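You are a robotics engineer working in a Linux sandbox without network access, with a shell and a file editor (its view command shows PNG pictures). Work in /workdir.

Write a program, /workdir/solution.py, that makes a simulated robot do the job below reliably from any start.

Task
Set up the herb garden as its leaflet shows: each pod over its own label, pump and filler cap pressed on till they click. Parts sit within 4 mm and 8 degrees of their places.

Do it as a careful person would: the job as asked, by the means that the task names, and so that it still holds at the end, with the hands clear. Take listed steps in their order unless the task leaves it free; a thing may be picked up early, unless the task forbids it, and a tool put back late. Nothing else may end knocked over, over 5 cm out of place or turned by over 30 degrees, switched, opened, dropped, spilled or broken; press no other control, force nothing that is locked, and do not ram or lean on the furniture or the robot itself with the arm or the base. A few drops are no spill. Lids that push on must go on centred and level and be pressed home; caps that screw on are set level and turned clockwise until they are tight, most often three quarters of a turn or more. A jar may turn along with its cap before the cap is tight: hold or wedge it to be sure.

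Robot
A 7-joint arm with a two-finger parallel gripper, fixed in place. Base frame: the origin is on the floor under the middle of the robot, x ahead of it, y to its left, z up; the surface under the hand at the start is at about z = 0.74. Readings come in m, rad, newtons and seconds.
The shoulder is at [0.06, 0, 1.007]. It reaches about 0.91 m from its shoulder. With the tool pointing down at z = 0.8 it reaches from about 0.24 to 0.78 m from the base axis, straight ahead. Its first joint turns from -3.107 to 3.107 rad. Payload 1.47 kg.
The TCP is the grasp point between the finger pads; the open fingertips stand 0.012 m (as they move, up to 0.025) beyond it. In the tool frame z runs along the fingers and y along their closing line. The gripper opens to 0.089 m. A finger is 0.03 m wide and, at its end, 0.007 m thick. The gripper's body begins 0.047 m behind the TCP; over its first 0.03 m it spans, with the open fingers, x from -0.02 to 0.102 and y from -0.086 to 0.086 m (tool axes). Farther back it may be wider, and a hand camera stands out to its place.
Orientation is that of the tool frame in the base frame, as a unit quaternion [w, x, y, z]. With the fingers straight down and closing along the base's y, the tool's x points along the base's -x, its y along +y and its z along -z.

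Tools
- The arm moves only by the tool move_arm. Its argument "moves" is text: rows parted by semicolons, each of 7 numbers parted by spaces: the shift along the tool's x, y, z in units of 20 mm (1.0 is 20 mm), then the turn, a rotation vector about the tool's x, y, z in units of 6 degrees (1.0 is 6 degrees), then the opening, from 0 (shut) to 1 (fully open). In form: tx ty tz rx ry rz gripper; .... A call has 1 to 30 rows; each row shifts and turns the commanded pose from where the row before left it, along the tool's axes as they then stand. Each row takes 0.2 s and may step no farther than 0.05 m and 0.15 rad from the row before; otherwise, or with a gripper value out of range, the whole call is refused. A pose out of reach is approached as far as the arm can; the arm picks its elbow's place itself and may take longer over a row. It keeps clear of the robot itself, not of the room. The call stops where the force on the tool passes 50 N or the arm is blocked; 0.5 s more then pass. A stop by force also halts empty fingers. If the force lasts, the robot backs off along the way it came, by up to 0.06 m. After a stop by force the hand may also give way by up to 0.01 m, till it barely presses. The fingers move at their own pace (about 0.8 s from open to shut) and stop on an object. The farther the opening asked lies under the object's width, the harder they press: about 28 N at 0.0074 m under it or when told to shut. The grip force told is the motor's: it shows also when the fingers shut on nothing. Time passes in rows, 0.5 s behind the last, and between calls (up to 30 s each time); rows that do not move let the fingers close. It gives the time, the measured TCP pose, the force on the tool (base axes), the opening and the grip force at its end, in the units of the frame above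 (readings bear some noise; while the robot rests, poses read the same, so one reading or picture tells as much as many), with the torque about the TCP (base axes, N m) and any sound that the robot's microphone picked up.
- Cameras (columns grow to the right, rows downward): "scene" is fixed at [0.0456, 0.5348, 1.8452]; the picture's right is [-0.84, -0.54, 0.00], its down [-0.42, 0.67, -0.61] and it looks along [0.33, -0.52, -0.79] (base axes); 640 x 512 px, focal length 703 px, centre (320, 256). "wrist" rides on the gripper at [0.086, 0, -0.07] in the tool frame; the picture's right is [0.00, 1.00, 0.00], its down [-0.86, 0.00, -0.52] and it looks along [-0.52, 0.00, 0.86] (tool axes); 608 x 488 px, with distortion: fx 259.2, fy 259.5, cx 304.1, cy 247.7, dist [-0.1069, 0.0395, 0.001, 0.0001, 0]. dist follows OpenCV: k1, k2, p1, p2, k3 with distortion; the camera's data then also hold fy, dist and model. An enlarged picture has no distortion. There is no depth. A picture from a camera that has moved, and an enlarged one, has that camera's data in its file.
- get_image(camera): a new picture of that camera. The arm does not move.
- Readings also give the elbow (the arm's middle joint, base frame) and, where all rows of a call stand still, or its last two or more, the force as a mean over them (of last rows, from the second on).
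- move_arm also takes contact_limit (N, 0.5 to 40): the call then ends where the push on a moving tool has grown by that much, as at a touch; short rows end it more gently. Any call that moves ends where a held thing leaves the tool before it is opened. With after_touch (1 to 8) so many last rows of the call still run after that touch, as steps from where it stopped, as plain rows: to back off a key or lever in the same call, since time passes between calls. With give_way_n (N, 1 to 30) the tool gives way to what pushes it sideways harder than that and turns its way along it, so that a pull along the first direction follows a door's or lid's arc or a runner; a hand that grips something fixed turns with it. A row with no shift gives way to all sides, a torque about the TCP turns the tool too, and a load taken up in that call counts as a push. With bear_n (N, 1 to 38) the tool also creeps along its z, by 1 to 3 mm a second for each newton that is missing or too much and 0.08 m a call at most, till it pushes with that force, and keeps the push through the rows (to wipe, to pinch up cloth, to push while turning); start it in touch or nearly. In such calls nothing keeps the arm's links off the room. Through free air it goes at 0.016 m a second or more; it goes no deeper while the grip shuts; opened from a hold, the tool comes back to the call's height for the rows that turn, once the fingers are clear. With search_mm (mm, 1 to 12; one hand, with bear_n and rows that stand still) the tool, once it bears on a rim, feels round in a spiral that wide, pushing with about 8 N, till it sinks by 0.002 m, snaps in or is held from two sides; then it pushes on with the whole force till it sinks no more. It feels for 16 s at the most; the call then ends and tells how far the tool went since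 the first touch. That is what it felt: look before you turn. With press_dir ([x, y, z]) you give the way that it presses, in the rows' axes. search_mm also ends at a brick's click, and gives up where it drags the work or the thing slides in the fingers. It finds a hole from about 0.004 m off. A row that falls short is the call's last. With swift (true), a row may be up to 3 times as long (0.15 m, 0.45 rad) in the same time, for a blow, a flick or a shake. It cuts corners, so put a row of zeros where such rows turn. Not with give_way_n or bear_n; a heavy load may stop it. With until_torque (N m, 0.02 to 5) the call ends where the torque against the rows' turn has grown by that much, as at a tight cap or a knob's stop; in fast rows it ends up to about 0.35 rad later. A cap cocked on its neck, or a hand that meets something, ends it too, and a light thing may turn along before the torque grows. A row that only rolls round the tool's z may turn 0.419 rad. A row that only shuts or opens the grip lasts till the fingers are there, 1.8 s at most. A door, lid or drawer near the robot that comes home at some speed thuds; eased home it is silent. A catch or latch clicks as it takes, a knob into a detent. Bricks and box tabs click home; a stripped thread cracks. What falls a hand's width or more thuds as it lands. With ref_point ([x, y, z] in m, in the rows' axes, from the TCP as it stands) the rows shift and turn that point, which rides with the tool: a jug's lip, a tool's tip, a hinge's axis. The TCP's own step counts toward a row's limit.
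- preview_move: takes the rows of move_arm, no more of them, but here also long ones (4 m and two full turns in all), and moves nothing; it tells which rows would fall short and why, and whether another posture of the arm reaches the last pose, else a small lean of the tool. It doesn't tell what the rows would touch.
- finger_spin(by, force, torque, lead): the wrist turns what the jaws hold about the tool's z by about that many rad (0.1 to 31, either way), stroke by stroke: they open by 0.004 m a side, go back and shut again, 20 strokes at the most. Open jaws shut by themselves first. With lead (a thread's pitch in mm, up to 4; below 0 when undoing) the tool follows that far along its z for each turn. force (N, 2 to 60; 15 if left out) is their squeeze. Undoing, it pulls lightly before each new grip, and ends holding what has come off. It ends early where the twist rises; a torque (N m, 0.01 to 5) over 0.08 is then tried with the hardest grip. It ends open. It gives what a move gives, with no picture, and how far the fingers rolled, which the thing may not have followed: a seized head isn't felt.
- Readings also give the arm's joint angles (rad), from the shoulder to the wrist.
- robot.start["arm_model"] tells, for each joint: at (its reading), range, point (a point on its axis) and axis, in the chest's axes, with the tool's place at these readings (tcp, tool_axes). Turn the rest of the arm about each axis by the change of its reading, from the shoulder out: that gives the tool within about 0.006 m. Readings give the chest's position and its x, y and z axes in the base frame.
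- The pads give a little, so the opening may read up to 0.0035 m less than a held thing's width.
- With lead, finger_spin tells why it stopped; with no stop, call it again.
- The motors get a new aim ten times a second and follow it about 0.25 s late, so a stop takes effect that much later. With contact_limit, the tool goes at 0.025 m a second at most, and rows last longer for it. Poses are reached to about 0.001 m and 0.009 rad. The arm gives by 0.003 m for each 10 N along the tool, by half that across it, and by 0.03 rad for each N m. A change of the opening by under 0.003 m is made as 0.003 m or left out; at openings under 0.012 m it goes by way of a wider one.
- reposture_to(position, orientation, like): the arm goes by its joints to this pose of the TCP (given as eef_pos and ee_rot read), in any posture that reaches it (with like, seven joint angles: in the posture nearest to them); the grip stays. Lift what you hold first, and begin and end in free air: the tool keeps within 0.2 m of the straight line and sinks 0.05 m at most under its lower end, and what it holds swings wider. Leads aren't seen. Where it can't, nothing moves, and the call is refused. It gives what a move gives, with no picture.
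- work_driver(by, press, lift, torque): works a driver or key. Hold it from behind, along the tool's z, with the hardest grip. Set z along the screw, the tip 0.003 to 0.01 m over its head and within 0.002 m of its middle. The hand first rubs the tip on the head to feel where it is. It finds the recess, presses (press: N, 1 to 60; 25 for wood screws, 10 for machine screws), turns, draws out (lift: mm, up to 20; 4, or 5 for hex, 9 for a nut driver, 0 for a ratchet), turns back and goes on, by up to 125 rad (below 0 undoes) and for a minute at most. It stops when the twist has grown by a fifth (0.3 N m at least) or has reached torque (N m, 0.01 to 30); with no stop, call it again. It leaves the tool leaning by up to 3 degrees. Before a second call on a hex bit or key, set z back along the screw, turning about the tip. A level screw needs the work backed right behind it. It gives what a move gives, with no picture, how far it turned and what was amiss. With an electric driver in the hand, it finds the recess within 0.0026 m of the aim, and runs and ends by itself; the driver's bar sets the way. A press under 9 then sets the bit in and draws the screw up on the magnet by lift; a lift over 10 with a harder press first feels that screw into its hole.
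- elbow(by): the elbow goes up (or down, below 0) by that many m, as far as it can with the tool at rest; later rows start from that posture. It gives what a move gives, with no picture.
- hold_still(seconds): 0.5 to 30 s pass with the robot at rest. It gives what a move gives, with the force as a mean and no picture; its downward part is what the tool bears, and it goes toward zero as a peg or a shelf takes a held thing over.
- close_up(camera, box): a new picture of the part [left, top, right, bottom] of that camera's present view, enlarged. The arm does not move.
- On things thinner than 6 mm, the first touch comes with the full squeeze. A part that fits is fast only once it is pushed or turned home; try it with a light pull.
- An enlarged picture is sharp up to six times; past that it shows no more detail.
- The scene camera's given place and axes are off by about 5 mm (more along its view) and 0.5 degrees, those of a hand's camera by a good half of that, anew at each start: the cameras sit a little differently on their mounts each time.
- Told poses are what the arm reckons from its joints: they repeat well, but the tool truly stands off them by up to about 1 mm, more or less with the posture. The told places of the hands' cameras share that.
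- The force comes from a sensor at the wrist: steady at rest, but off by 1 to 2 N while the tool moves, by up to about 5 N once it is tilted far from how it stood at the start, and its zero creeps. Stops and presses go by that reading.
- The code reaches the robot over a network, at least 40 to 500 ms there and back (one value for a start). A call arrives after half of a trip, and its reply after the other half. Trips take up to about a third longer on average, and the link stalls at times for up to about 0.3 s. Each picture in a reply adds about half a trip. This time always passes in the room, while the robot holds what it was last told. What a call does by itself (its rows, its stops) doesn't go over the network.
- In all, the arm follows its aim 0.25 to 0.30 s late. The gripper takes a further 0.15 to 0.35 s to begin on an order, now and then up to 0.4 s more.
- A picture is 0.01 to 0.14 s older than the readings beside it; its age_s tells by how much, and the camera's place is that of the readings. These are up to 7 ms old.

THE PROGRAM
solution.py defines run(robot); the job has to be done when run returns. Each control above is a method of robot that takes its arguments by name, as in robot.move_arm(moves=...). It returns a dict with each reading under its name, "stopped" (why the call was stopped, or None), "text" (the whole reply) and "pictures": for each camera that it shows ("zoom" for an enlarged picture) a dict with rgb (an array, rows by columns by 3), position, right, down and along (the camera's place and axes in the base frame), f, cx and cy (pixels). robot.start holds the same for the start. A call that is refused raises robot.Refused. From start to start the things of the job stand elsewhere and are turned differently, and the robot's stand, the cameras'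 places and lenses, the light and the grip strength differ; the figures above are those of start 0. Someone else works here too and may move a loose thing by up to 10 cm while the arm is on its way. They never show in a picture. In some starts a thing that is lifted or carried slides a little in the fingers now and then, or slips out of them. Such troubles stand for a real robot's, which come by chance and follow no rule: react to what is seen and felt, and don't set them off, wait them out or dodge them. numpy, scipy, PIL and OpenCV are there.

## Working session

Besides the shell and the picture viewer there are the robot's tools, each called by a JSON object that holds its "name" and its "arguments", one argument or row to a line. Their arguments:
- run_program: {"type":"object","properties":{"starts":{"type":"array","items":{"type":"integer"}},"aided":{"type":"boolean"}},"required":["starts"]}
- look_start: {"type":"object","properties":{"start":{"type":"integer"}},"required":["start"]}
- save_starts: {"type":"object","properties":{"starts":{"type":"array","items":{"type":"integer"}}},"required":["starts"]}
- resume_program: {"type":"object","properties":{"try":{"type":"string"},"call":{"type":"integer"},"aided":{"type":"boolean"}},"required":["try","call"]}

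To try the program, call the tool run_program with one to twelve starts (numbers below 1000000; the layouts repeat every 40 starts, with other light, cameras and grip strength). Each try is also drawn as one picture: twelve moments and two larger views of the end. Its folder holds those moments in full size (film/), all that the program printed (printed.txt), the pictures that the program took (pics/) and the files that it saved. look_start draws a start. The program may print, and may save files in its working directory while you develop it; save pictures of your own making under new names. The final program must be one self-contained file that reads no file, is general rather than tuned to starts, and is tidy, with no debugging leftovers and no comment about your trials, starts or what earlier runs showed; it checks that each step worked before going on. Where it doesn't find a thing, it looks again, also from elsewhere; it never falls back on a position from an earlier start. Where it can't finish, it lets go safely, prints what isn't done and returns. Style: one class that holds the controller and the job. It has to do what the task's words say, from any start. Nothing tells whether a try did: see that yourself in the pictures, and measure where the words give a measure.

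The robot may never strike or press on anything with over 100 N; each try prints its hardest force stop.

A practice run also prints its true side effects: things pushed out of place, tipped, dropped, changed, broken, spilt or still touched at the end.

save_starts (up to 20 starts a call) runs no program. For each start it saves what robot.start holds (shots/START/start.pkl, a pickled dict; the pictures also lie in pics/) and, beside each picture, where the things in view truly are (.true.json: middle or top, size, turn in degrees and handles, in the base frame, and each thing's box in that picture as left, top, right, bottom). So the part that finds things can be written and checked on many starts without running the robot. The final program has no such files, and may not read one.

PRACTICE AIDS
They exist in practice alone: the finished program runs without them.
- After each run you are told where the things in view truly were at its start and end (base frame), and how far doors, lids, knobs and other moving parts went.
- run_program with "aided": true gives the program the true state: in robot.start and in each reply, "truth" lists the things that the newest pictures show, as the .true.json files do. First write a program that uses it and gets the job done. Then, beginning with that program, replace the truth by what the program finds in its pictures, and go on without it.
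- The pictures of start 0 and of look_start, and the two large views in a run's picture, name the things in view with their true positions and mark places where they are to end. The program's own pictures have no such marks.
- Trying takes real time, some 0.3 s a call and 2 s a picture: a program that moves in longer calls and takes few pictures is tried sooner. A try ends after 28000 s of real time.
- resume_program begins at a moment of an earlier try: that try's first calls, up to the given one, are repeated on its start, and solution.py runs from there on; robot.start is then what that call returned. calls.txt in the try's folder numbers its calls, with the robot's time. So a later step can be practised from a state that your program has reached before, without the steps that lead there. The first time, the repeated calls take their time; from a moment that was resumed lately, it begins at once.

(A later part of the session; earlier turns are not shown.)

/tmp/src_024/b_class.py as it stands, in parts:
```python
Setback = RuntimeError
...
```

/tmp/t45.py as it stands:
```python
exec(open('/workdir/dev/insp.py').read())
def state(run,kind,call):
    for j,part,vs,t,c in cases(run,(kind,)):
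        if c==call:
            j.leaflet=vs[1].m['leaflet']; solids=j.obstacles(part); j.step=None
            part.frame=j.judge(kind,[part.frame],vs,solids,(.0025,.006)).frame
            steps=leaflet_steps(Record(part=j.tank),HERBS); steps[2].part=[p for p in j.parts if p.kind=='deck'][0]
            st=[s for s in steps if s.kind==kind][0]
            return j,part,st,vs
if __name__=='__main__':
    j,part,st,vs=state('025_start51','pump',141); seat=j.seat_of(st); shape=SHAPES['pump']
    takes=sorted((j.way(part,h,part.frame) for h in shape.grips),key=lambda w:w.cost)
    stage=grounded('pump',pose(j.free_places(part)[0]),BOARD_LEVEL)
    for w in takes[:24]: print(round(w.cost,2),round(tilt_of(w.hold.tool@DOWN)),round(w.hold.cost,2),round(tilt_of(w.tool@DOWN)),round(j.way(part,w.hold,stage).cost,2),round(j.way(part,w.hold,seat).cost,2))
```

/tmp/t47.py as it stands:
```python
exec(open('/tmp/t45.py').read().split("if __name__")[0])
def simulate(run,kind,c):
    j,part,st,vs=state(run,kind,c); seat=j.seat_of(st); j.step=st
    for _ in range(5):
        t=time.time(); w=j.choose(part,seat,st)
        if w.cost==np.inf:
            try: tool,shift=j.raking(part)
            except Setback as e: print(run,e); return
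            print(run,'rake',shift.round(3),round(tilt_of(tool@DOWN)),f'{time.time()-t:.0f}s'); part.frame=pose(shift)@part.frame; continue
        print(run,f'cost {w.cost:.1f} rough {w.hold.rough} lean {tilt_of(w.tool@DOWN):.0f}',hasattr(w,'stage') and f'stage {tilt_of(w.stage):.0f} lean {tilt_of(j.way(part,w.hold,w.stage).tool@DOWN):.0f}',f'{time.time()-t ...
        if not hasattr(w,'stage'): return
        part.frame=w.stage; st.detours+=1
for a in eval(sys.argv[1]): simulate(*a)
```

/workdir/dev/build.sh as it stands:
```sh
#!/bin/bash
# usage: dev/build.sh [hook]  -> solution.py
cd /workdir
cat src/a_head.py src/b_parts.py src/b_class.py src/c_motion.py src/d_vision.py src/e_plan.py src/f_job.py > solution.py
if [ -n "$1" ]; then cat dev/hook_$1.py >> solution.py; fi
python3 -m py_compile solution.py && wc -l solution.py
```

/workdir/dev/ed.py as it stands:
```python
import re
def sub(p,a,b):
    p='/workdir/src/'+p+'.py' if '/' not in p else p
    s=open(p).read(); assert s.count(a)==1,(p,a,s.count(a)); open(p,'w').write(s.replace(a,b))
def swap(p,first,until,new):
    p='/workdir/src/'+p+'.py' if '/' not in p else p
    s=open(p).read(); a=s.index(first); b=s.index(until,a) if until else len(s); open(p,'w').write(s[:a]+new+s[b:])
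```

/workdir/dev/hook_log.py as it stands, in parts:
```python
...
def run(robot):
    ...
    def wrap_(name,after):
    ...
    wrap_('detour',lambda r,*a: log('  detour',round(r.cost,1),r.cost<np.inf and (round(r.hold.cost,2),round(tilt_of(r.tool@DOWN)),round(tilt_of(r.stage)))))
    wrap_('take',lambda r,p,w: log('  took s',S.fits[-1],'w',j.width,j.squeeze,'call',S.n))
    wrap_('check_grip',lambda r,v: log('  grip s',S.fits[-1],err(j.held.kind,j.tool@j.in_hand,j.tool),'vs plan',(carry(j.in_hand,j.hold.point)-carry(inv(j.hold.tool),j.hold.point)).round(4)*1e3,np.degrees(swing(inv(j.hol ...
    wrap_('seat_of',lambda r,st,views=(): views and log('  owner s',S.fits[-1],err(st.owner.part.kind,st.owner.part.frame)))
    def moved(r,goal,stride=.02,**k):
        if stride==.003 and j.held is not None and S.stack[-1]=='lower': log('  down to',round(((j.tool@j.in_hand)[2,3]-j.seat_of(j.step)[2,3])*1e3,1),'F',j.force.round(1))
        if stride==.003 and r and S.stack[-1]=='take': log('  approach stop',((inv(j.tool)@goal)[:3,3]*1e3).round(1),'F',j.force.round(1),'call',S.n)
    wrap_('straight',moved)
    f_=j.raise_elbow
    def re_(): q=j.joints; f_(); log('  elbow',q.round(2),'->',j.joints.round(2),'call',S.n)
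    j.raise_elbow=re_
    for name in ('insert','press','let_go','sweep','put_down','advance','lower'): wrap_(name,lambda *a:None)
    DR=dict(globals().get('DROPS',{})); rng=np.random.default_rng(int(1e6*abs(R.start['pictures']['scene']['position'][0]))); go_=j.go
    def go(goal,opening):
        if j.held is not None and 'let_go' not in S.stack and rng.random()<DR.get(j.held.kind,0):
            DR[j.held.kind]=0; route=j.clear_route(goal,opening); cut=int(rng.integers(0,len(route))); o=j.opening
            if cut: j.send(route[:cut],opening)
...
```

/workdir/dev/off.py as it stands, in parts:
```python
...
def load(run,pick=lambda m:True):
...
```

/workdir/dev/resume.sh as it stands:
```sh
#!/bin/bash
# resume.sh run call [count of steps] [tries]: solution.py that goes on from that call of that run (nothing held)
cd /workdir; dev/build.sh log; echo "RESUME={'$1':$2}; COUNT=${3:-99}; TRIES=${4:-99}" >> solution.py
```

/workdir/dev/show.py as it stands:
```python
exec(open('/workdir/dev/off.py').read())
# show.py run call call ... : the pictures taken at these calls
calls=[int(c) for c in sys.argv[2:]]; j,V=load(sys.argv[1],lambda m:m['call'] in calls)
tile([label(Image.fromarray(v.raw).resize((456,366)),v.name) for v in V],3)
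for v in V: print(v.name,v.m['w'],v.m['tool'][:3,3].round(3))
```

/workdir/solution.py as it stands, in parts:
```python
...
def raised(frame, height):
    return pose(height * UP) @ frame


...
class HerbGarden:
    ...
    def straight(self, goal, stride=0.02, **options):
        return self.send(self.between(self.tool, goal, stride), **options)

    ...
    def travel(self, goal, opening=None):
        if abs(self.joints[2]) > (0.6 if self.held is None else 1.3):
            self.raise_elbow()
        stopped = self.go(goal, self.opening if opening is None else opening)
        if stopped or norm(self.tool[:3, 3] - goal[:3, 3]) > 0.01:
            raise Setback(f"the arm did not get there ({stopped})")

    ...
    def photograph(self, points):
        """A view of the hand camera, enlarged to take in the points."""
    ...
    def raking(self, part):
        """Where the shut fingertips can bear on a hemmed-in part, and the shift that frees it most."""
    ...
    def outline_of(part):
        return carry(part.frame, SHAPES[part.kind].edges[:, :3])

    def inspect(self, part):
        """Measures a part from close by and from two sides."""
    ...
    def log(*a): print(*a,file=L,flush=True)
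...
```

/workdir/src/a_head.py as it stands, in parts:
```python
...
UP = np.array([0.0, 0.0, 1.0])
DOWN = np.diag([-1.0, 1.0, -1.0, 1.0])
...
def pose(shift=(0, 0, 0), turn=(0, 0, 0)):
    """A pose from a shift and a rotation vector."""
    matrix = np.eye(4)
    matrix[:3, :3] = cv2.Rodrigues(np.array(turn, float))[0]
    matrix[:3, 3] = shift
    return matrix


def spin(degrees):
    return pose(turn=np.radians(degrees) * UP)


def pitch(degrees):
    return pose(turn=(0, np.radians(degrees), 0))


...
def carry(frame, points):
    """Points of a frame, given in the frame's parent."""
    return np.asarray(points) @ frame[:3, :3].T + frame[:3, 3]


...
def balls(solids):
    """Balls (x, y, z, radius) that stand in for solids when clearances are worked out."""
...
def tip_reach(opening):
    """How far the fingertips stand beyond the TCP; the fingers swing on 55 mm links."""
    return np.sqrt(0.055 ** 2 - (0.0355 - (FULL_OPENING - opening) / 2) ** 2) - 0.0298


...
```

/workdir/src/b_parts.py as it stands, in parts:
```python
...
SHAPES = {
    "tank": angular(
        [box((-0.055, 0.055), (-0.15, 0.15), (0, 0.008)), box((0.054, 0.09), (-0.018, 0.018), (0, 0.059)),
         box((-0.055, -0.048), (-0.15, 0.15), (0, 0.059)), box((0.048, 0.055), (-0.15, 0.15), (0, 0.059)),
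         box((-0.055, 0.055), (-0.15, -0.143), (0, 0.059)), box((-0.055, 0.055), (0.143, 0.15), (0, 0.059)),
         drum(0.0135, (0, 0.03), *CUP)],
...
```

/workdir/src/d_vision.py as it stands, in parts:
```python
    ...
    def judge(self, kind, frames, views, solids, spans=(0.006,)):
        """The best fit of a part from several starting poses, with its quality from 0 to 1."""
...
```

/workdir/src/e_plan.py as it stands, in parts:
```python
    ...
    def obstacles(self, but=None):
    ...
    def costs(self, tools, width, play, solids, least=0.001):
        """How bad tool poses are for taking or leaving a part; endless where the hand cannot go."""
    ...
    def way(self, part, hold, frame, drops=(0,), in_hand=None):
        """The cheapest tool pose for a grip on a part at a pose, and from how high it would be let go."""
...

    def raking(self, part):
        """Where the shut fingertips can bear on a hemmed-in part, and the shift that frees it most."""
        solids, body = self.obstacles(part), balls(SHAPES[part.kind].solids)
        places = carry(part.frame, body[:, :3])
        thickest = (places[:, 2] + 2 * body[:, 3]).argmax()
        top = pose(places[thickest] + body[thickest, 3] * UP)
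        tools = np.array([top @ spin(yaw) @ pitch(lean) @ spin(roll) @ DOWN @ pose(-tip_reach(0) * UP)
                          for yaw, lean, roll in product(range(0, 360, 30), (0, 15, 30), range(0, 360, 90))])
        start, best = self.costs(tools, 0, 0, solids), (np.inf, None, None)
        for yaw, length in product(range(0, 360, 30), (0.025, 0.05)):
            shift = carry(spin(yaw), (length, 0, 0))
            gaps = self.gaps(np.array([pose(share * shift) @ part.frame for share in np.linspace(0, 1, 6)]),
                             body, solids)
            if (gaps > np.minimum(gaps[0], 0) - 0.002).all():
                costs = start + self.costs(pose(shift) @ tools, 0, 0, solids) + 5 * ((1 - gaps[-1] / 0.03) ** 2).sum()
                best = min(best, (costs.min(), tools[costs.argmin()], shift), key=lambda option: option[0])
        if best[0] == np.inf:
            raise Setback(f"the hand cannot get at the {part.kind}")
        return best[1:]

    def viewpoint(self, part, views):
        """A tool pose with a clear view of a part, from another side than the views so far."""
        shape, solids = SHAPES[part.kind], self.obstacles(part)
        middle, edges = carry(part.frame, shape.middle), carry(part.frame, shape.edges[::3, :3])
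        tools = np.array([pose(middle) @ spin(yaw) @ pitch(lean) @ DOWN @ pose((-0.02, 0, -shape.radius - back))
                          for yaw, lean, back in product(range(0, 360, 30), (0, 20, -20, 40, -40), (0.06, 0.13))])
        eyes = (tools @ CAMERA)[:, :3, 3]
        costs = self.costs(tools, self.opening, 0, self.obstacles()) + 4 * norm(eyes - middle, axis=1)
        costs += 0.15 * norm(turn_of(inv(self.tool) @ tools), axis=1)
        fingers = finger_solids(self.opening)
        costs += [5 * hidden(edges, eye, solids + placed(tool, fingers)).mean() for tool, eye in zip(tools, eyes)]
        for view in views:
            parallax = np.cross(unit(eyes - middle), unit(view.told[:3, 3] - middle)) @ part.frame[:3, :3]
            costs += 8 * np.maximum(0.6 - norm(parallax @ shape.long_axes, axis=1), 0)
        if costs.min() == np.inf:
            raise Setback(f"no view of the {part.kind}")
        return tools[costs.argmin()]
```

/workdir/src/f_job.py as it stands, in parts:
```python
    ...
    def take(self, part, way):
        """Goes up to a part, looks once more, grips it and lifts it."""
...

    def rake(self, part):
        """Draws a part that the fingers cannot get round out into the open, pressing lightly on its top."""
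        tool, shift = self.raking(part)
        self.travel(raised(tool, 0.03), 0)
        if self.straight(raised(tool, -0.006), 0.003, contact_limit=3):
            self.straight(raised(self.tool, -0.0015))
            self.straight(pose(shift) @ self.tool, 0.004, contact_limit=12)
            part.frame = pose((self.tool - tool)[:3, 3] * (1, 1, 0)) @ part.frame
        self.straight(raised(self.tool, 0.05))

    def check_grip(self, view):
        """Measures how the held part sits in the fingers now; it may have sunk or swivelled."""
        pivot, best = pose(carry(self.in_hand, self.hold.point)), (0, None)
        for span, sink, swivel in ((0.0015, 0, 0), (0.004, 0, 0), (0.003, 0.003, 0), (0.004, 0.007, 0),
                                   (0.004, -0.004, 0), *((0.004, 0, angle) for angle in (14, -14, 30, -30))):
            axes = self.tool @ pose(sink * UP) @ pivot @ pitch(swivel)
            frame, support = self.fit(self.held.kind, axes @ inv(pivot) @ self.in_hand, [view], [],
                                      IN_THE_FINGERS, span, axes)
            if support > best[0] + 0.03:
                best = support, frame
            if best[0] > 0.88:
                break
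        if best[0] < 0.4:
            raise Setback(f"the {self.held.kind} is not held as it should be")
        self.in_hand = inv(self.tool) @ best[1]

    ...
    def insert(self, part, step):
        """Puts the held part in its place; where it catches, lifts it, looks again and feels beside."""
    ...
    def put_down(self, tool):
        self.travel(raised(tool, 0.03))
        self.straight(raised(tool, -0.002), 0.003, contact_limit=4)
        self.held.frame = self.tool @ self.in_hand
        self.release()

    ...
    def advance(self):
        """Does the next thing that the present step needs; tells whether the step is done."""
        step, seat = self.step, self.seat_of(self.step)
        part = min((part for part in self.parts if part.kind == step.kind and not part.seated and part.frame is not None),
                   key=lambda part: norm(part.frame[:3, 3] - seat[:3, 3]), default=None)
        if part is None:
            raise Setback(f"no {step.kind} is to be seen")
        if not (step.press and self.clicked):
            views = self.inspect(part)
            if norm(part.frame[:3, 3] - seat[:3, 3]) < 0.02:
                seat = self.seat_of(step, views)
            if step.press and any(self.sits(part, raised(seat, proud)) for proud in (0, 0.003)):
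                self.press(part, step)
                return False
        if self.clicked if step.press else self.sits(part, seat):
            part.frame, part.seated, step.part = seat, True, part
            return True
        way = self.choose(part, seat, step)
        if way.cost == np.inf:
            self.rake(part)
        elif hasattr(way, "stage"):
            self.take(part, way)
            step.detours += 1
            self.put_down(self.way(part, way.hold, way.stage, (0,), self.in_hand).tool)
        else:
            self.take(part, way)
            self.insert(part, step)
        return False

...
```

```bash
cd /workdir; awk '/find /{ if (split($3,a,"q")>1 && a[2]>=0.55) next } {print}' runs/029_start53/log.txt | cut -c1-180
```

```text
== float call 189 sim 524s real 0s cpu 1s
labels [] 0s
== float call 189 sim 524s real 0s cpu 1s
  inspect float ['q0.75 s0.85'] e[-1.  -0.8 -1.1] t89.3/90 call 193
  plan inf False
  detour inf False
  detour 6.9 (2.47, 1, 90)
  took s 0.82 w 0.0059 27.0 call 199
  inspect float ['q0.81 s0.88'] e[-1.1 -0.6 -0.9] t90.0/90 call 208
  plan 2.5 (1.34, 45)
  took s 0.86 w 0.0056 26.8 call 213
  grip s 0.51 e[ 0.7 -1.1  1.4] t0.8/0 vs plan [ 0.6  0.1 -1. ] [-0.3 -0.5  0.3]
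  owner s 0.95 e[-1.6 -0.4 -0.8] t0.1/0 yaw-0.2
  down to -0.1 F [-0.1 -0.2  0.5]
  inspect float ['q0.82 s0.88'] e[-1.3 -0.5 -1.3] t0.2/0 call 225
  owner s 0.89 e[-1.8 -0.5 -0.8] t0.1/0 yaw-0.1
end call 226 175s
```

```bash
cd /workdir; python3 dev/show.py 025_start48 134 136; cat > /tmp/t50.py <<'E'
exec(open('/tmp/t45.py').read().split("if __name__")[0])
j,part,st,vs=state('025_start48','float',136)
F=inv(j.tank.frame)@part.frame; print(F.round(3))
solids, body = j.obstacles(part), balls(SHAPES[part.kind].solids)
places = carry(part.frame, body[:, :3])
thickest = (places[:, 2] + 2 * body[:, 3]).argmax(); print(carry(inv(j.tank.frame),places[thickest]),body[thickest])
top = pose(places[thickest] + body[thickest, 3] * UP)
tools = np.array([top @ spin(yaw) @ pitch(lean) @ spin(roll) @ DOWN @ pose(-tip_reach(0) * UP) for yaw, lean, roll in product(range(0, 360, 30), (0, 15, 30), range(0, 360, 90))])
for least in (.001,-.001,-.003): print(least,np.sort(j.costs(tools,0,0,solids,least))[:5])
for yaw, length in product(range(0, 360, 30), (0.025, 0.05)):
    shift = carry(spin(yaw), (length, 0, 0))
    gaps = j.gaps(np.array([pose(share * shift) @ part.frame for share in np.linspace(0, 1, 6)]), body, solids)
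    print(yaw,length,(gaps - np.minimum(gaps[0], 0)).min().round(4),np.sort(j.costs(pose(shift)@tools,0,0,solids))[0].round(1))
E
python3 /tmp/t50.py
```

```text
134 inspect 0.0884 [ 0.419 -0.312  0.883]
136 inspect 0.0884 [ 0.441 -0.293  0.883]
[[ 0.     1.    -0.024 -0.037]
 [-0.018 -0.024 -1.    -0.053]
 [-1.     0.001  0.018  0.017]
 [ 0.     0.     0.     1.   ]]
[-0.03710868 -0.06876936  0.01697648] [0.     0.     0.0162 0.0098]
0.001 [inf inf inf inf inf]
-0.001 [2.77133779 2.77133779 3.50808753 3.50808753        inf]
-0.003 [2.33029215 2.66034911 2.77133779 2.77133779 2.89790263]
0 0.025 -0.0121 0.6
0 0.05 -0.0121 0.0
30 0.025 -0.0123 0.0
30 0.05 -0.0123 0.0
60 0.025 -0.0102 0.1
60 0.05 -0.0124 0.0
90 0.025 -0.0 1.1
90 0.05 -0.0 1.1
120 0.025 -0.0114 inf
120 0.05 -0.0128 inf
150 0.025 -0.0119 inf
150 0.05 -0.0118 inf
180 0.025 -0.0128 inf
180 0.05 -0.0089 0.1
210 0.025 -0.0119 inf
210 0.05 -0.0105 0.0
240 0.025 -0.0114 inf
240 0.05 -0.0128 inf
270 0.025 -0.0057 inf
270 0.05 -0.0065 inf
300 0.025 -0.0168 inf
300 0.05 -0.0184 inf
330 0.025 -0.0141 inf
330 0.05 -0.0141 2.9
```

View /tmp/m.png

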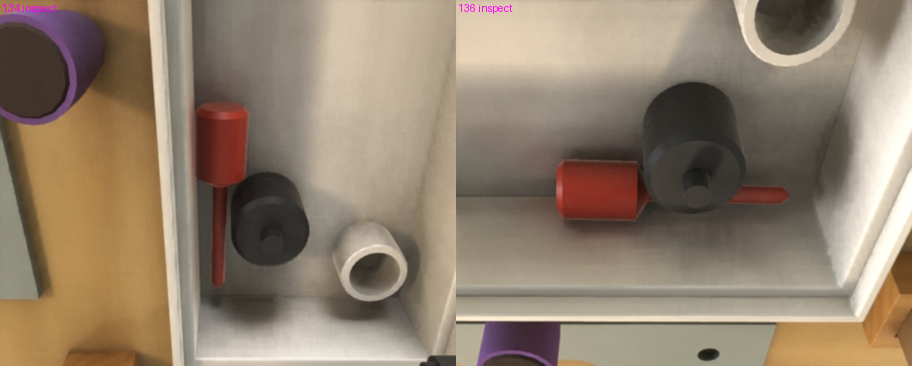

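```bash
cd /workdir; python3 - <<'E'
exec(open('dev/ed.py').read())
sub('e_plan','self.costs(tools, 0, 0, solids), (np.inf','self.costs(tools, 0, 0, solids, -0.002), (np.inf')
sub('e_plan','''                costs = start + self.costs(pose(shift) @ tools, 0, 0, solids) + 5 * ((1 - gaps[-1] / 0.03) ** 2).sum()
''','''                costs = (start + self.costs(pose(shift) @ tools, 0, 0, solids, -0.002)
                         + 5 * ((1 - gaps[-1] / 0.03) ** 2).sum())
''')
E
python3 /tmp/t47.py "[('025_start48','float',136)]"; dev/resume.sh 025_start48 136 1 10
```

```text
025_start48 rake [0.   0.05 0.  ] 15 8s
025_start48 rake [0.025 0.043 0.   ] 15 13s
025_start48 cost 7.6 rough False lean 14 stage 90 lean 15 45s
025_start48 cost 2.1 rough False lean 60 False 0s
1444 solution.py
```

{"name": "resume_program", "arguments": {
  "try": "025_start48",
  "call": 136,
  "aided": true
}}

```text
start 48: the program ran to its end; ended at 1245 s after 259 calls; force stops 0; side effects: none; picture: runs/030_start48/film.png
truly, at the start (base frame, m): level float middle [0.313, -0.454, 0.787], turned 64.0 degrees; planter deck middle [0.283, -0.22, 0.761], turned -90.0 degrees; grow basket middle [0.272, 0.119, 0.773], turned 127.0 degrees; basil pod middle [0.577, -0.017, 0.775], turned -127.0 degrees; sprouting dome middle [0.274, -0.003, 0.764], turned 12.0 degrees; grow basket middle [0.353, 0.1, 0.773], turned -90.0 degrees; sage pod middle [0.366, -0.254, 0.775], turned 166.0 degrees; sprouting dome middle [0.353, 0.015, 0.764], turned -90.0 degrees; grow basket middle [0.438, 0.1, 0.773], turned -90.0 degrees; dill pod middle [0.505, 0.076, 0.775], turned 92.0 degrees; sprouting dome middle [0.46, -0.018, 0.764], turned -6.0 degrees; lamp post middle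 [0.358, -0.42, 0.843], turned -90.0 degrees; grow lamp middle [0.495, -0.522, 0.762], turned -111.0 degrees; water pump middle [0.268, -0.42, 0.766], turned -90.0 degrees; filler cap middle [0.222, -0.583, 0.756], turned -26.0 degrees; planter tank middle [0.475, -0.22, 0.778], turned -90.0 degrees
truly, at the end (base frame, m): level float middle [0.42, -0.311, 0.766], turned 178.0 degrees; planter deck middle [0.283, -0.22, 0.761], turned -90.0 degrees; grow basket middle [0.272, 0.119, 0.773], turned 127.0 degrees; basil pod middle [0.577, -0.017, 0.775], turned -127.0 degrees; sprouting dome middle [0.274, -0.003, 0.764], turned 12.0 degrees; grow basket middle [0.353, 0.1, 0.773], turned -90.0 degrees; sage pod middle [0.366, -0.254, 0.775], turned 166.0 degrees; sprouting dome middle [0.353, 0.015, 0.764], turned -90.0 degrees; grow basket middle [0.438, 0.1, 0.773], turned -90.0 degrees; dill pod middle [0.505, 0.076, 0.775], turned 92.0 degrees; sprouting dome middle [0.46, -0.018, 0.764], turned -6.0 degrees; lamp post middle [0.358, -0.42, 0.843], turned -90.0 degrees; grow lamp middle [0.495, -0.522, 0.762], turned -111.0 degrees; water pump middle [0.44, -0.315, 0.774], turned -15.0 degrees; filler cap middle [0.222, -0.583, 0.756], turned -26.0 degrees
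Looking again: the float is not where it was.
Looking again: the float is not where it was.
Looking again: no float is to be seen.
Looking again: the float is not where it was.
Looking again: no float is to be seen.
Looking again: the float is not where it was.
Looking again: no float is to be seen.
Looking again: the float is not where it was.
Looking again: no float is to be seen.
Stopped: no float is to be seen. Not in place: post, deck, lamp, cap, float, basil, sage, dill, dome, dome, dome, basket, basket, basket.
```

```bash
cd /workdir; awk '/find /{ if (split($3,a,"q")>1 && a[2]>=0.55) next } {print}' runs/030_start48/log.txt | cut -c1-180
```

```text
== float call 136 sim 384s real 0s cpu 1s
labels [] 0s
== float call 136 sim 384s real 0s cpu 1s
  inspect float ['q0.66 s0.87'] e[-1.5 -0.3 -0.6] t89.7/90 call 140
  plan inf False
  detour inf False
  detour inf False
  !!SETBACK the float is not where it was call 150
  elbow [-0.14  0.4  -0.71  1.36  0.37  1.75 -2.39] -> [-0.7   0.36  0.    0.78  0.19  2.25 -2.17] call 170
  leaflet [ 0.184  0.03  -0.008] 1.5 views 10
  find float q0.35 e[-294.8  146.8   13.5] t49.6/90
  !!SETBACK the float is not where it was call 179
  elbow [-0.07 -0.69  0.73  2.25  0.18  1.35  2.13] -> [ 1.   -0.34 -0.04  1.67 -0.3   1.82  2.49] call 192
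  elbow [ 1.58 -0.62 -1.23  2.   -0.2   1.32 -1.11] -> [ 0.11 -0.   -0.1   1.35  0.39  1.87 -1.44] call 197
  leaflet [ 0.184  0.03  -0.008] 1.5 views 10
  find float q0.33 NONE
  find dome q0.53 e[-0.9 -0.7 -0.4] t1.6/0
  !!SETBACK no float is to be seen call 205
  elbow [ 0.12  0.11 -0.65  1.7   0.28  1.61 -2.12] -> [-0.52  0.31 -0.    0.88  0.28  2.18 -1.94] call 224
  leaflet [ 0.184  0.03  -0.008] 1.5 views 10
  find float q0.35 e[-240.9  536.8    5.4] t21.2/90
  elbow [ 0.2  -0.49  1.01  2.57  0.26  1.18 -0.63] -> [ 1.22 -0.26  0.03  1.54 -0.12  2.18 -0.38] call 235
  !!SETBACK the float is not where it was call 238
  elbow [ 0.67 -0.87 -1.34  1.9  -1.07  1.17  1.16] -> [-0.87  0.04 -0.25  1.42  0.05  1.26  0.48] call 244
  elbow [-0.06 -0.78  0.65  2.34  0.17  1.35  2.04] -> [ 0.81 -0.43  0.04  1.75 -0.28  1.82  2.38] call 254
  elbow [ 1.51 -0.64 -1.23  1.99 -0.23  1.37 -1.17] -> [ 0.1  -0.   -0.18  1.34  0.38  1.91 -1.52] call 259
  leaflet [ 0.184  0.03  -0.008] 1.5 views 10
  find float q0.33 NONE
  find dome q0.54 e[-1.  -0.6 -0.6] t0.9/0
  !!SETBACK no float is to be seen call 267
  elbow [-0.12 -0.2  -0.89  2.1  -0.22  0.76  0.7 ] -> [-1.05 -0.08 -0.02  1.55  0.02  1.25  0.53] call 273
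  elbow [-0.18  0.39 -0.65  1.36  0.35  1.74 -2.37] -> [-0.71  0.37  0.    0.78  0.19  2.25 -2.17] call 290
  leaflet [ 0.184  0.03  -0.008] 1.5 views 10
  find float q0.38 e[-259.3  600.8    0.4] t69.9/90
  elbow [-0.15 -0.28  1.44  2.32  0.18  1.21 -0.44] -> [ 1.1  -0.02  0.24  1.29 -0.08  2.22 -0.27] call 299
  !!SETBACK the float is not where it was call 302
  elbow [ 0.78 -0.87 -1.45  1.78 -1.08  1.15  1.1 ] -> [-1.12  0.18 -0.04  1.25  0.05  1.28  0.45] call 308
  elbow [-0.07 -0.7   0.74  2.26  0.18  1.35  2.13] -> [ 0.98 -0.34 -0.02  1.68 -0.31  1.82  2.49] call 318
  elbow [ 1.58 -0.62 -1.23  2.   -0.2   1.32 -1.11] -> [ 0.1  -0.02 -0.08  1.36  0.4   1.87 -1.44] call 323
  leaflet [ 0.184  0.03  -0.008] 1.5 views 10
  find float q0.33 NONE
  find dome q0.53 e[-1.1 -0.8 -0.4] t0.9/0
  !!SETBACK no float is to be seen call 331
  elbow [ 0.13  0.1  -0.65  1.7   0.28  1.61 -2.12] -> [-0.5   0.31 -0.01  0.88  0.27  2.18 -1.94] call 350
  leaflet [ 0.184  0.03  -0.008] 1.5 views 10
  find float q0.34 e[-245.4  548.4   21.8] t171.9/90
  elbow [ 0.26 -0.53  0.9   2.45  0.23  1.36 -0.64] -> [ 1.23 -0.24  0.03  1.52 -0.12  2.19 -0.37] call 361
  !!SETBACK the float is not where it was call 364
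  elbow [ 0.69 -0.85 -1.35  1.9  -1.06  1.15  1.16] -> [-0.85  0.05 -0.26  1.41  0.04  1.26  0.48] call 370
  elbow [-0.05 -0.77  0.65  2.34  0.16  1.35  2.05] -> [ 0.82 -0.43  0.04  1.75 -0.29  1.82  2.4 ] call 380
  elbow [ 1.53 -0.68 -1.23  1.98 -0.26  1.38 -1.14] -> [ 0.08 -0.   -0.16  1.34  0.38  1.92 -1.52] call 385
  leaflet [ 0.186  0.03  -0.008] 1.5 views 10
  find float q0.33 NONE
  find dome q0.53 e[-1.1 -0.9 -0.6] t0.7/0
  !!SETBACK no float is to be seen call 393
end call 395 1189s
```

```bash
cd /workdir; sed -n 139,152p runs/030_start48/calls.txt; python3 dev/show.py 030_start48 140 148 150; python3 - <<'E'
import pickle,numpy as np
D=pickle.load(open('/workdir/runs/030_start48/meta.pkl','rb'))
for m in D['meta'][:5]:
    print(m['call'],[(t['centre'],t['yaw']) for t in m['truth'] if 'float' in t['name']],[p['frame'][:3,3].round(3) for p in m['parts'] if p['kind']=='float' and p['frame'] is not None])
E
```

```text
139 393.1 s move_arm
140 393.3 s close_up
141 412.0 s move_arm
142 413.8 s move_arm
143 416.2 s move_arm
144 417.2 s move_arm
145 420.6 s move_arm
146 422.0 s move_arm
147 424.7 s move_arm
148 425.0 s close_up
149 430.4 s move_arm
150 430.6 s close_up
151 433.5 s move_arm
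152 439.4 s move_arm
140 inspect 0.0884 [ 0.42  -0.271  0.882]
148 inspect 0.0 [ 0.421 -0.224  0.883]
150 inspect 0.0 [ 0.442 -0.244  0.882]
138 [([0.421, -0.311, 0.766], 178.0)] [array([ 0.42 , -0.273,  0.766])]
140 [([0.421, -0.311, 0.766], 178.0)] [array([ 0.42 , -0.273,  0.766])]
148 [([0.42, -0.311, 0.766], 178.0)] [array([ 0.421, -0.223,  0.765])]
150 [([0.42, -0.311, 0.766], 178.0)] [array([ 0.421, -0.223,  0.765])]
153 [([0.42, -0.311, 0.766], 178.0)] [array([ 0.421, -0.223,  0.765])]
```

View /tmp/m.png

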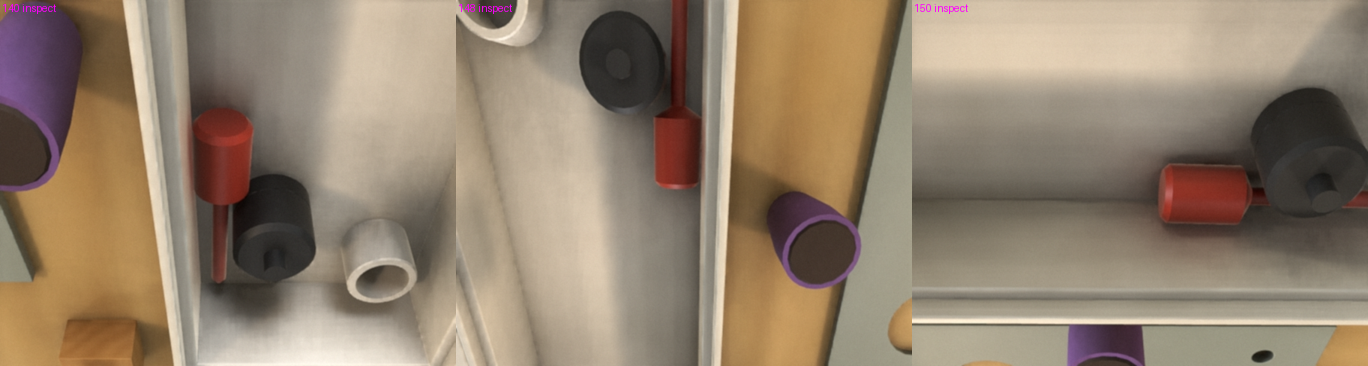

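```bash
cd /workdir; dev/resume.sh 025_start48 136 1 10; cat >> solution.py <<'E'
def experiment(j,log):
    part=[p for p in j.parts if p.kind=='float'][0]; j.step=j.steps[0]; j.inspect(part)
    tool,shift=j.raking(part); T=inv(j.tank.frame)
    log('tool',(T@tool).round(3),'tip',carry(T@tool,tip_reach(0)*UP).round(4),shift)
    j.travel(raised(tool,.03),0); log('F0',j.force)
    r=j.straight(raised(tool,-.006),.003,contact_limit=3); log(r,((j.tool-tool)[:3,3]*1e3).round(1),j.force,j.width)
    j.photograph(j.outline_of(part))
    j.straight(raised(j.tool,-.0015)); log(((j.tool-tool)[:3,3]*1e3).round(1),j.force)
    for _ in range(5):
        r=j.straight(pose(shift/5)@j.tool,.004,contact_limit=12); log(r,((j.tool-tool)[:3,3]*1e3).round(1),j.force)
    j.photograph(j.outline_of(part)); j.straight(raised(j.tool,.05))
E
```

```text
1444 solution.py
```

{"name": "resume_program", "arguments": {
  "try": "025_start48",
  "call": 136,
  "aided": true
}}

```text
start 48: the program ran to its end; ended at 417 s after 16 calls; force stops 0; side effects: none; picture: runs/031_start48/film.png
truly, at the start (base frame, m): level float middle [0.313, -0.454, 0.787], turned 64.0 degrees; planter deck middle [0.283, -0.22, 0.761], turned -90.0 degrees; grow basket middle [0.272, 0.119, 0.773], turned 127.0 degrees; basil pod middle [0.577, -0.017, 0.775], turned -127.0 degrees; sprouting dome middle [0.274, -0.003, 0.764], turned 12.0 degrees; grow basket middle [0.353, 0.1, 0.773], turned -90.0 degrees; sage pod middle [0.366, -0.254, 0.775], turned 166.0 degrees; sprouting dome middle [0.353, 0.015, 0.764], turned -90.0 degrees; grow basket middle [0.438, 0.1, 0.773], turned -90.0 degrees; dill pod middle [0.505, 0.076, 0.775], turned 92.0 degrees; sprouting dome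 middle [0.46, -0.018, 0.764], turned -6.0 degrees; lamp post middle [0.358, -0.42, 0.843], turned -90.0 degrees; grow lamp middle [0.495, -0.522, 0.762], turned -111.0 degrees; water pump middle [0.268, -0.42, 0.766], turned -90.0 degrees; filler cap middle [0.222, -0.583, 0.756], turned -26.0 degrees; planter tank middle [0.475, -0.22, 0.778], turned -90.0 degrees
truly, at the end (base frame, m): level float middle [0.421, -0.311, 0.766], turned 178.0 degrees; planter deck middle [0.283, -0.22, 0.761], turned -90.0 degrees; grow basket middle [0.272, 0.119, 0.773], turned 127.0 degrees; basil pod middle [0.577, -0.017, 0.775], turned -127.0 degrees; sprouting dome middle [0.274, -0.003, 0.764], turned 12.0 degrees; grow basket middle [0.353, 0.1, 0.773], turned -90.0 degrees; sage pod middle [0.366, -0.254, 0.775], turned 166.0 degrees; sprouting dome middle [0.353, 0.015, 0.764], turned -90.0 degrees; grow basket middle [0.438, 0.1, 0.773], turned -90.0 degrees; dill pod middle [0.505, 0.076, 0.775], turned 92.0 degrees; sprouting dome middle [0.46, -0.018, 0.764], turned -6.0 degrees; lamp post middle [0.358, -0.42, 0.843], turned -90.0 degrees; grow lamp middle [0.495, -0.522, 0.762], turned -111.0 degrees; water pump middle [0.44, -0.315, 0.774], turned -15.0 degrees; filler cap middle [0.222, -0.583, 0.756], turned -26.0 degrees; planter tank middle [0.475, -0.22, 0.778], turned -90.0 degrees
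```

```bash
cd /workdir; cat runs/031_start48/log.txt | cut -c1-220; python3 dev/show.py 031_start48 143 150
```

```text
  inspect float ['q0.69 s0.89'] e[-1.4 -0.1 -0.4] t89.7/90 call 140
tool [[ 0.001 -0.966 -0.258 -0.03 ]
 [-1.    -0.001 -0.001 -0.068]
 [ 0.001  0.258 -0.966  0.051]
 [ 0.     0.     0.     1.   ]] tip [-0.0367 -0.0684  0.0278] [0.   0.05 0.  ]
F0 [ 0.5 -0.4  0.3]
stopped in row 8: the force on the tool changed by as much as was asked; the commanded pose now lies on the row's line, as far along as the tool got [ 0.6 -0.5 13. ] [ 0.9 -0.4 -0.2] 0.0
[ 0.6 -0.4 12.2] [ 0.6 -0.4  0.1]
None [ 0.5  9.4 11.9] [ 1.4 -0.8  0.5]
None [ 0.4 19.5 11.4] [ 1.6 -0.7  0.3]
None [ 0.6 29.1 11.6] [ 2.  -0.7  0.6]
None [ 0.5 39.4 11.6] [ 1.2 -0.8  0. ]
None [ 0.4 49.  11.7] [ 0.8 -0.6 -0.1]
end call 152 48sTraceback (most recent call last):
  File "/workdir/dev/show.py", line 4, in <module>
    tile([label(Image.fromarray(v.raw).resize((456,366)),v.name) for v in V],3)
    ~~~~^^^^^^^^^^^^^^^^^^^^^^^^^^^^^^^^^^^^^^^^^^^^^^^^^^^^^^^^^^^^^^^^^^^^^^^
  File "/workdir/dev/plot.py", line 13, in tile
    w,h=ims[0].size; M=Image.new('RGB',(w*min(cols,len(ims)),h*((len(ims)+cols-1)//cols)))
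        ~~~^^^
IndexError: list index out of range
```

```bash
cd /workdir; python3 - <<'E'
exec(open('dev/ed.py').read())
swap('e_plan','        tools = np.array([top @ spin(yaw)','        if best[0] == np.inf:','''        tools = np.array([top @ spin(yaw) @ pitch(lean) @ spin(roll) @ DOWN @ pose((0, side, -tip_reach(0)))
                          for yaw, lean, roll, side in product(range(0, 360, 30), (0, 15, 30),
                                                               range(0, 360, 90), (0, 0.005, -0.005))])
        start, best = self.costs(tools, 0, 0, solids), (np.inf, None, None)
        for yaw, length in product(range(0, 360, 30), (0.025, 0.05)):
            shift = carry(spin(yaw), (length, 0, 0))
            gaps = self.gaps(np.array([pose(share * shift) @ part.frame for share in np.linspace(0, 1, 6)]),
                             body, solids)
            if (gaps > np.minimum(gaps[0], 0) - 0.002).all():
                costs = start + self.costs(pose(shift) @ tools, 0, 0, solids) + 5 * ((1 - gaps[-1] / 0.03) ** 2).sum()
                best = min(best, (costs.min(), tools[costs.argmin()], shift), key=lambda option: option[0])
''')
swap('f_job','        if self.straight(raised(tool, -0.006), 0.003, contact_limit=3):','    def check_grip','''        self.straight(raised(tool, -0.006), 0.003, contact_limit=4)
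        if abs(self.tool[2, 3] - tool[2, 3]) > 0.004:
            self.bumps.append(tool)
            raise Setback(f"the fingertips missed the {part.kind}")
        self.straight(raised(self.tool, -0.0015))
        self.straight(pose(shift) @ self.tool, 0.004, contact_limit=12)
        self.straight(self.tool @ pose(-0.06 * UP))
        view = self.photograph(np.vstack([self.outline_of(part), self.outline_of(part) + shift]))
        frames = [pose(share * shift) @ part.frame for share in np.linspace(0, 1, 9)]
        part.frame = self.judge(part.kind, frames, [view], self.obstacles(part)).frame

''')
E
python3 /tmp/t47.py "[('025_start48','float',136)]"; dev/resume.sh 025_start48 136 1 7;  sed -i "s/    f_=j.raise_elbow/    wrap_('rake',lambda r,p: log('  raked',err(p.kind,p.frame),'call',S.n))\n    f_=j.raise_elbow/" dev/hook_log.py; dev/resume.sh 025_start48 136 1 7
```

```text
025_start48 rake [0.   0.05 0.  ] 30 13s
025_start48 rake [0.043 0.025 0.   ] 0 26s
025_start48 cost 8.0 rough False lean 14 stage 90 lean 15 50s
025_start48 cost 2.1 rough False lean 60 False 0s
1449 solution.py
1450 solution.py
```

{"name": "resume_program", "arguments": {
  "try": "025_start48",
  "call": 136,
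  "aided": true
}}

```text
start 48: the program ran to its end; ended at 1032 s after 177 calls; force stops 0; side effects: none; picture: runs/032_start48/film.png
truly, at the start (base frame, m): level float middle [0.313, -0.454, 0.787], turned 64.0 degrees; planter deck middle [0.283, -0.22, 0.761], turned -90.0 degrees; grow basket middle [0.272, 0.119, 0.773], turned 127.0 degrees; basil pod middle [0.577, -0.017, 0.775], turned -127.0 degrees; sprouting dome middle [0.274, -0.003, 0.764], turned 12.0 degrees; grow basket middle [0.353, 0.1, 0.773], turned -90.0 degrees; sage pod middle [0.366, -0.254, 0.775], turned 166.0 degrees; sprouting dome middle [0.353, 0.015, 0.764], turned -90.0 degrees; grow basket middle [0.438, 0.1, 0.773], turned -90.0 degrees; dill pod middle [0.505, 0.076, 0.775], turned 92.0 degrees; sprouting dome middle [0.46, -0.018, 0.764], turned -6.0 degrees; lamp post middle [0.358, -0.42, 0.843], turned -90.0 degrees; grow lamp middle [0.495, -0.522, 0.762], turned -111.0 degrees; water pump middle [0.268, -0.42, 0.766], turned -90.0 degrees; filler cap middle [0.222, -0.583, 0.756], turned -26.0 degrees; planter tank middle [0.475, -0.22, 0.778], turned -90.0 degrees
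truly, at the end (base frame, m): level float middle [0.421, -0.317, 0.765], turned 179.0 degrees; planter deck middle [0.283, -0.22, 0.761], turned -90.0 degrees; grow basket middle [0.272, 0.119, 0.773], turned 127.0 degrees; basil pod middle [0.577, -0.017, 0.775], turned -127.0 degrees; sprouting dome middle [0.274, -0.003, 0.764], turned 12.0 degrees; grow basket middle [0.353, 0.1, 0.773], turned -90.0 degrees; sage pod middle [0.366, -0.254, 0.775], turned 166.0 degrees; sprouting dome middle [0.353, 0.015, 0.764], turned -90.0 degrees; grow basket middle [0.438, 0.1, 0.773], turned -90.0 degrees; dill pod middle [0.505, 0.076, 0.775], turned 92.0 degrees; sprouting dome middle [0.46, -0.018, 0.764], turned -6.0 degrees; lamp post middle [0.358, -0.42, 0.843], turned -90.0 degrees; grow lamp middle [0.495, -0.522, 0.762], turned -111.0 degrees; water pump middle [0.44, -0.315, 0.774], turned -15.0 degrees; filler cap middle [0.222, -0.583, 0.756], turned -26.0 degrees; planter tank middle [0.475, -0.22, 0.778], turned -90.0 degrees
Looking again: the fingers missed the float.
Looking again: the hand cannot get at the float.
Looking again: the hand cannot get at the float.
Looking again: the hand cannot get at the float.
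Looking again: the hand cannot get at the float.
Looking again: the hand cannot get at the float.
Stopped: the hand cannot get at the float. Not in place: post, deck, lamp, cap, float, basil, sage, dill, dome, dome, dome, basket, basket, basket.
```

```bash
cd /workdir; awk '/find /{ if (split($3,a,"q")>1 && a[2]>=0.55) next } /elbow/{next} {print}' runs/032_start48/log.txt | cut -c1-180
```

```text
== float call 136 sim 384s real 0s cpu 0s
labels [] 0s
== float call 136 sim 384s real 0s cpu 0s
  inspect float ['q0.67 s0.87'] e[-1.4 -0.1 -0.4] t89.8/90 call 140
  plan inf False
  detour inf False
  detour inf False
  raked e[-0.5 -1.  -1.9] t88.7/90 call 147
  inspect float ['q0.71 s0.90'] e[-0.5  0.  -0.1] t89.3/90 call 151
  plan inf False
  detour inf False
  detour 20.1 (np.float64(16.57), 25, 90)
  approach stop [-1.1 -0.4  2.5] F [0.9 0.  0.5] call 154
  !!SETBACK the fingers missed the float call 158
  leaflet [ 0.186  0.03  -0.008] 1.5 views 10
  find float q0.53 e[-1.8 -0.1  0.2] t89.5/90
  inspect float ['q0.72 s0.93'] e[-1.6 -0.2 -0.7] t89.4/90 call 187
  plan inf False
  detour inf False
  detour inf False
  !!SETBACK the hand cannot get at the float call 187
  leaflet [ 0.186  0.03  -0.008] 1.5 views 10
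  find dome q0.52 e[-1.2 -0.8 -0.4] t1.6/0
  inspect float ['q0.60 s0.81'] e[-1.3 -0.  -0.3] t89.6/90 call 219
  plan inf False
  detour inf False
  detour inf False
  !!SETBACK the hand cannot get at the float call 219
  leaflet [ 0.184  0.03  -0.008] 1.5 views 10
  inspect float ['q0.61 s0.82'] e[-1.5  0.   0. ] t89.6/90 call 250
  plan inf False
  detour inf False
  detour inf False
  !!SETBACK the hand cannot get at the float call 250
  leaflet [ 0.184  0.03  -0.008] 1.5 views 10
  find float q0.54 e[-2.  -0.3 -0.4] t90.6/90
  find dome q0.53 e[-1.  -0.8 -0.6] t0.6/0
  inspect float ['q0.73 s0.94'] e[-1.4 -0.5 -0.4] t89.5/90 call 281
  plan inf False
  detour inf False
  detour inf False
  !!SETBACK the hand cannot get at the float call 281
  leaflet [ 0.184  0.03  -0.008] 1.5 views 10
  inspect float ['q0.70 s0.90'] e[-1.6 -0.2 -0.3] t89.6/90 call 311
  plan inf False
  detour inf False
  detour inf False
  !!SETBACK the hand cannot get at the float call 311
end call 313 1081s
```

```bash
cd /workdir; python3 - <<'E'
exec(open('dev/ed.py').read())
swap('e_plan','    def raking(self','    def viewpoint','')
swap('f_job','    def rake(self','    def check_grip','')
sub('f_job','''            self.rake(part)
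        elif hasattr(way, "stage"):
            self.take(part, way)
            step.detours += 1
            self.put_down(self.way(part, way.hold, way.stage, (0,), self.in_hand).tool)
        else:
            self.take(part, way)
            self.insert(part, step)
''','''            raise Setback(f"the hand cannot get at the {part.kind}")
        self.take(part, way)
        if hasattr(way, "stage"):
            step.detours += 1
            self.put_down(self.way(part, way.hold, way.stage, (0,), self.in_hand).tool)
        else:
            self.insert(part, step)
''')
s=open('dev/hook_log.py').read(); s='\n'.join(l for l in s.split('\n') if "wrap_('rake'" not in l); open('dev/hook_log.py','w').write(s)
import pickle,glob,numpy as np,re,collections
out=[]
for r in sorted(glob.glob('runs/0[12][0-9]_*')):
    try: D=pickle.load(open(r+'/meta.pkl','rb'))['meta']
    except Exception: continue
    T=np.array([t['centre']+[t['yaw']] for m in D for t in m['truth'] if t['name']=='planter tank'])
    if len(T): out.append(f"{r[5:]}:{np.ptp(T[:,:2],axis=0).max()*1e3:.0f}mm/{np.ptp(T[:,3]):.0f}")
print(' '.join(out))
S=collections.defaultdict(list)
for f in glob.glob('runs/02[45]_*/log.txt'):
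    step=prev=None
    for l in open(f):
        if l.startswith('=='): step=l.split()[1]
        if l.startswith('  owner'): S[step,prev].append(float(l.split()[2]))
        if l.startswith('  grip') or l.startswith('  inspect'): prev=l.split()[0]
for k,v in sorted(S.items()): print(k,len(v),np.percentile(v,[0,5,50]).round(2))
E
```

```text
016_start15:1mm/0 017_start1:1mm/0 017_start10:0mm/0 017_start13:1mm/1 017_start3:1mm/0 018_start0:2mm/0 018_start10:2mm/0 018_start11:0mm/0 018_start12:0mm/0 018_start14:1mm/0 018_start2:2mm/0 018_start4:1mm/0 018_start5:1mm/0 018_start7:0mm/0 018_start9:1mm/0 020_start0:0mm/0 021_start4:0mm/0 022_start14:0mm/0 023_start14:0mm/0 024_start0:1mm/0 024_start11:1mm/0 024_start14:1mm/0 024_start16:1mm/0 024_start17:1mm/0 024_start18:1mm/0 024_start19:1mm/0 024_start42:1mm/0 024_start50:1mm/0 024_start6:1mm/0 024_start7:1mm/0 024_start9:1mm/0 025_start41:1mm/0 025_start43:1mm/0 025_start44:1mm/0 025_start45:1mm/0 025_start47:1mm/0 025_start48:1mm/0 025_start51:0mm/0 025_start52:1mm/0 025_start53:1mm/0 025_start55:1mm/0 025_start58:1mm/0 025_start59:1mm/0 027_start47:0mm/0 028_start51:0mm/0 029_start53:0mm/0
('basil', 'grip') 19 [0.8  0.82 0.94]
('basil', 'inspect') 20 [0.85 0.87 0.92]
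('basket', 'grip') 63 [0.   0.77 0.87]
('basket', 'inspect') 63 [0.62 0.73 0.82]
('cap', 'grip') 41 [0.   0.   0.82]
('cap', 'inspect') 18 [0.54 0.54 0.64]
('deck', 'grip') 24 [0.83 0.87 0.94]
('deck', 'inspect') 24 [0.88 0.91 0.95]
('dill', 'grip') 20 [0.9  0.91 0.95]
('dill', 'inspect') 20 [0.87 0.88 0.91]
('dome', 'grip') 64 [0.75 0.84 0.94]
('dome', 'inspect') 60 [0.79 0.83 0.95]
('float', 'grip') 17 [0.81 0.83 0.92]
('float', 'inspect') 21 [0.73 0.74 0.8 ]
('lamp', 'grip') 16 [0.   0.   0.87]
('lamp', 'inspect') 16 [0.   0.   0.68]
('post', 'grip') 35 [0.86 0.88 0.94]
('post', 'inspect') 20 [0.83 0.87 0.94]
('pump', 'grip') 23 [0.7  0.7  0.85]
('pump', 'inspect') 24 [0.76 0.8  0.88]
('sage', 'grip') 19 [0.89 0.9  0.95]
('sage', 'inspect') 20 [0.88 0.88 0.91]
```

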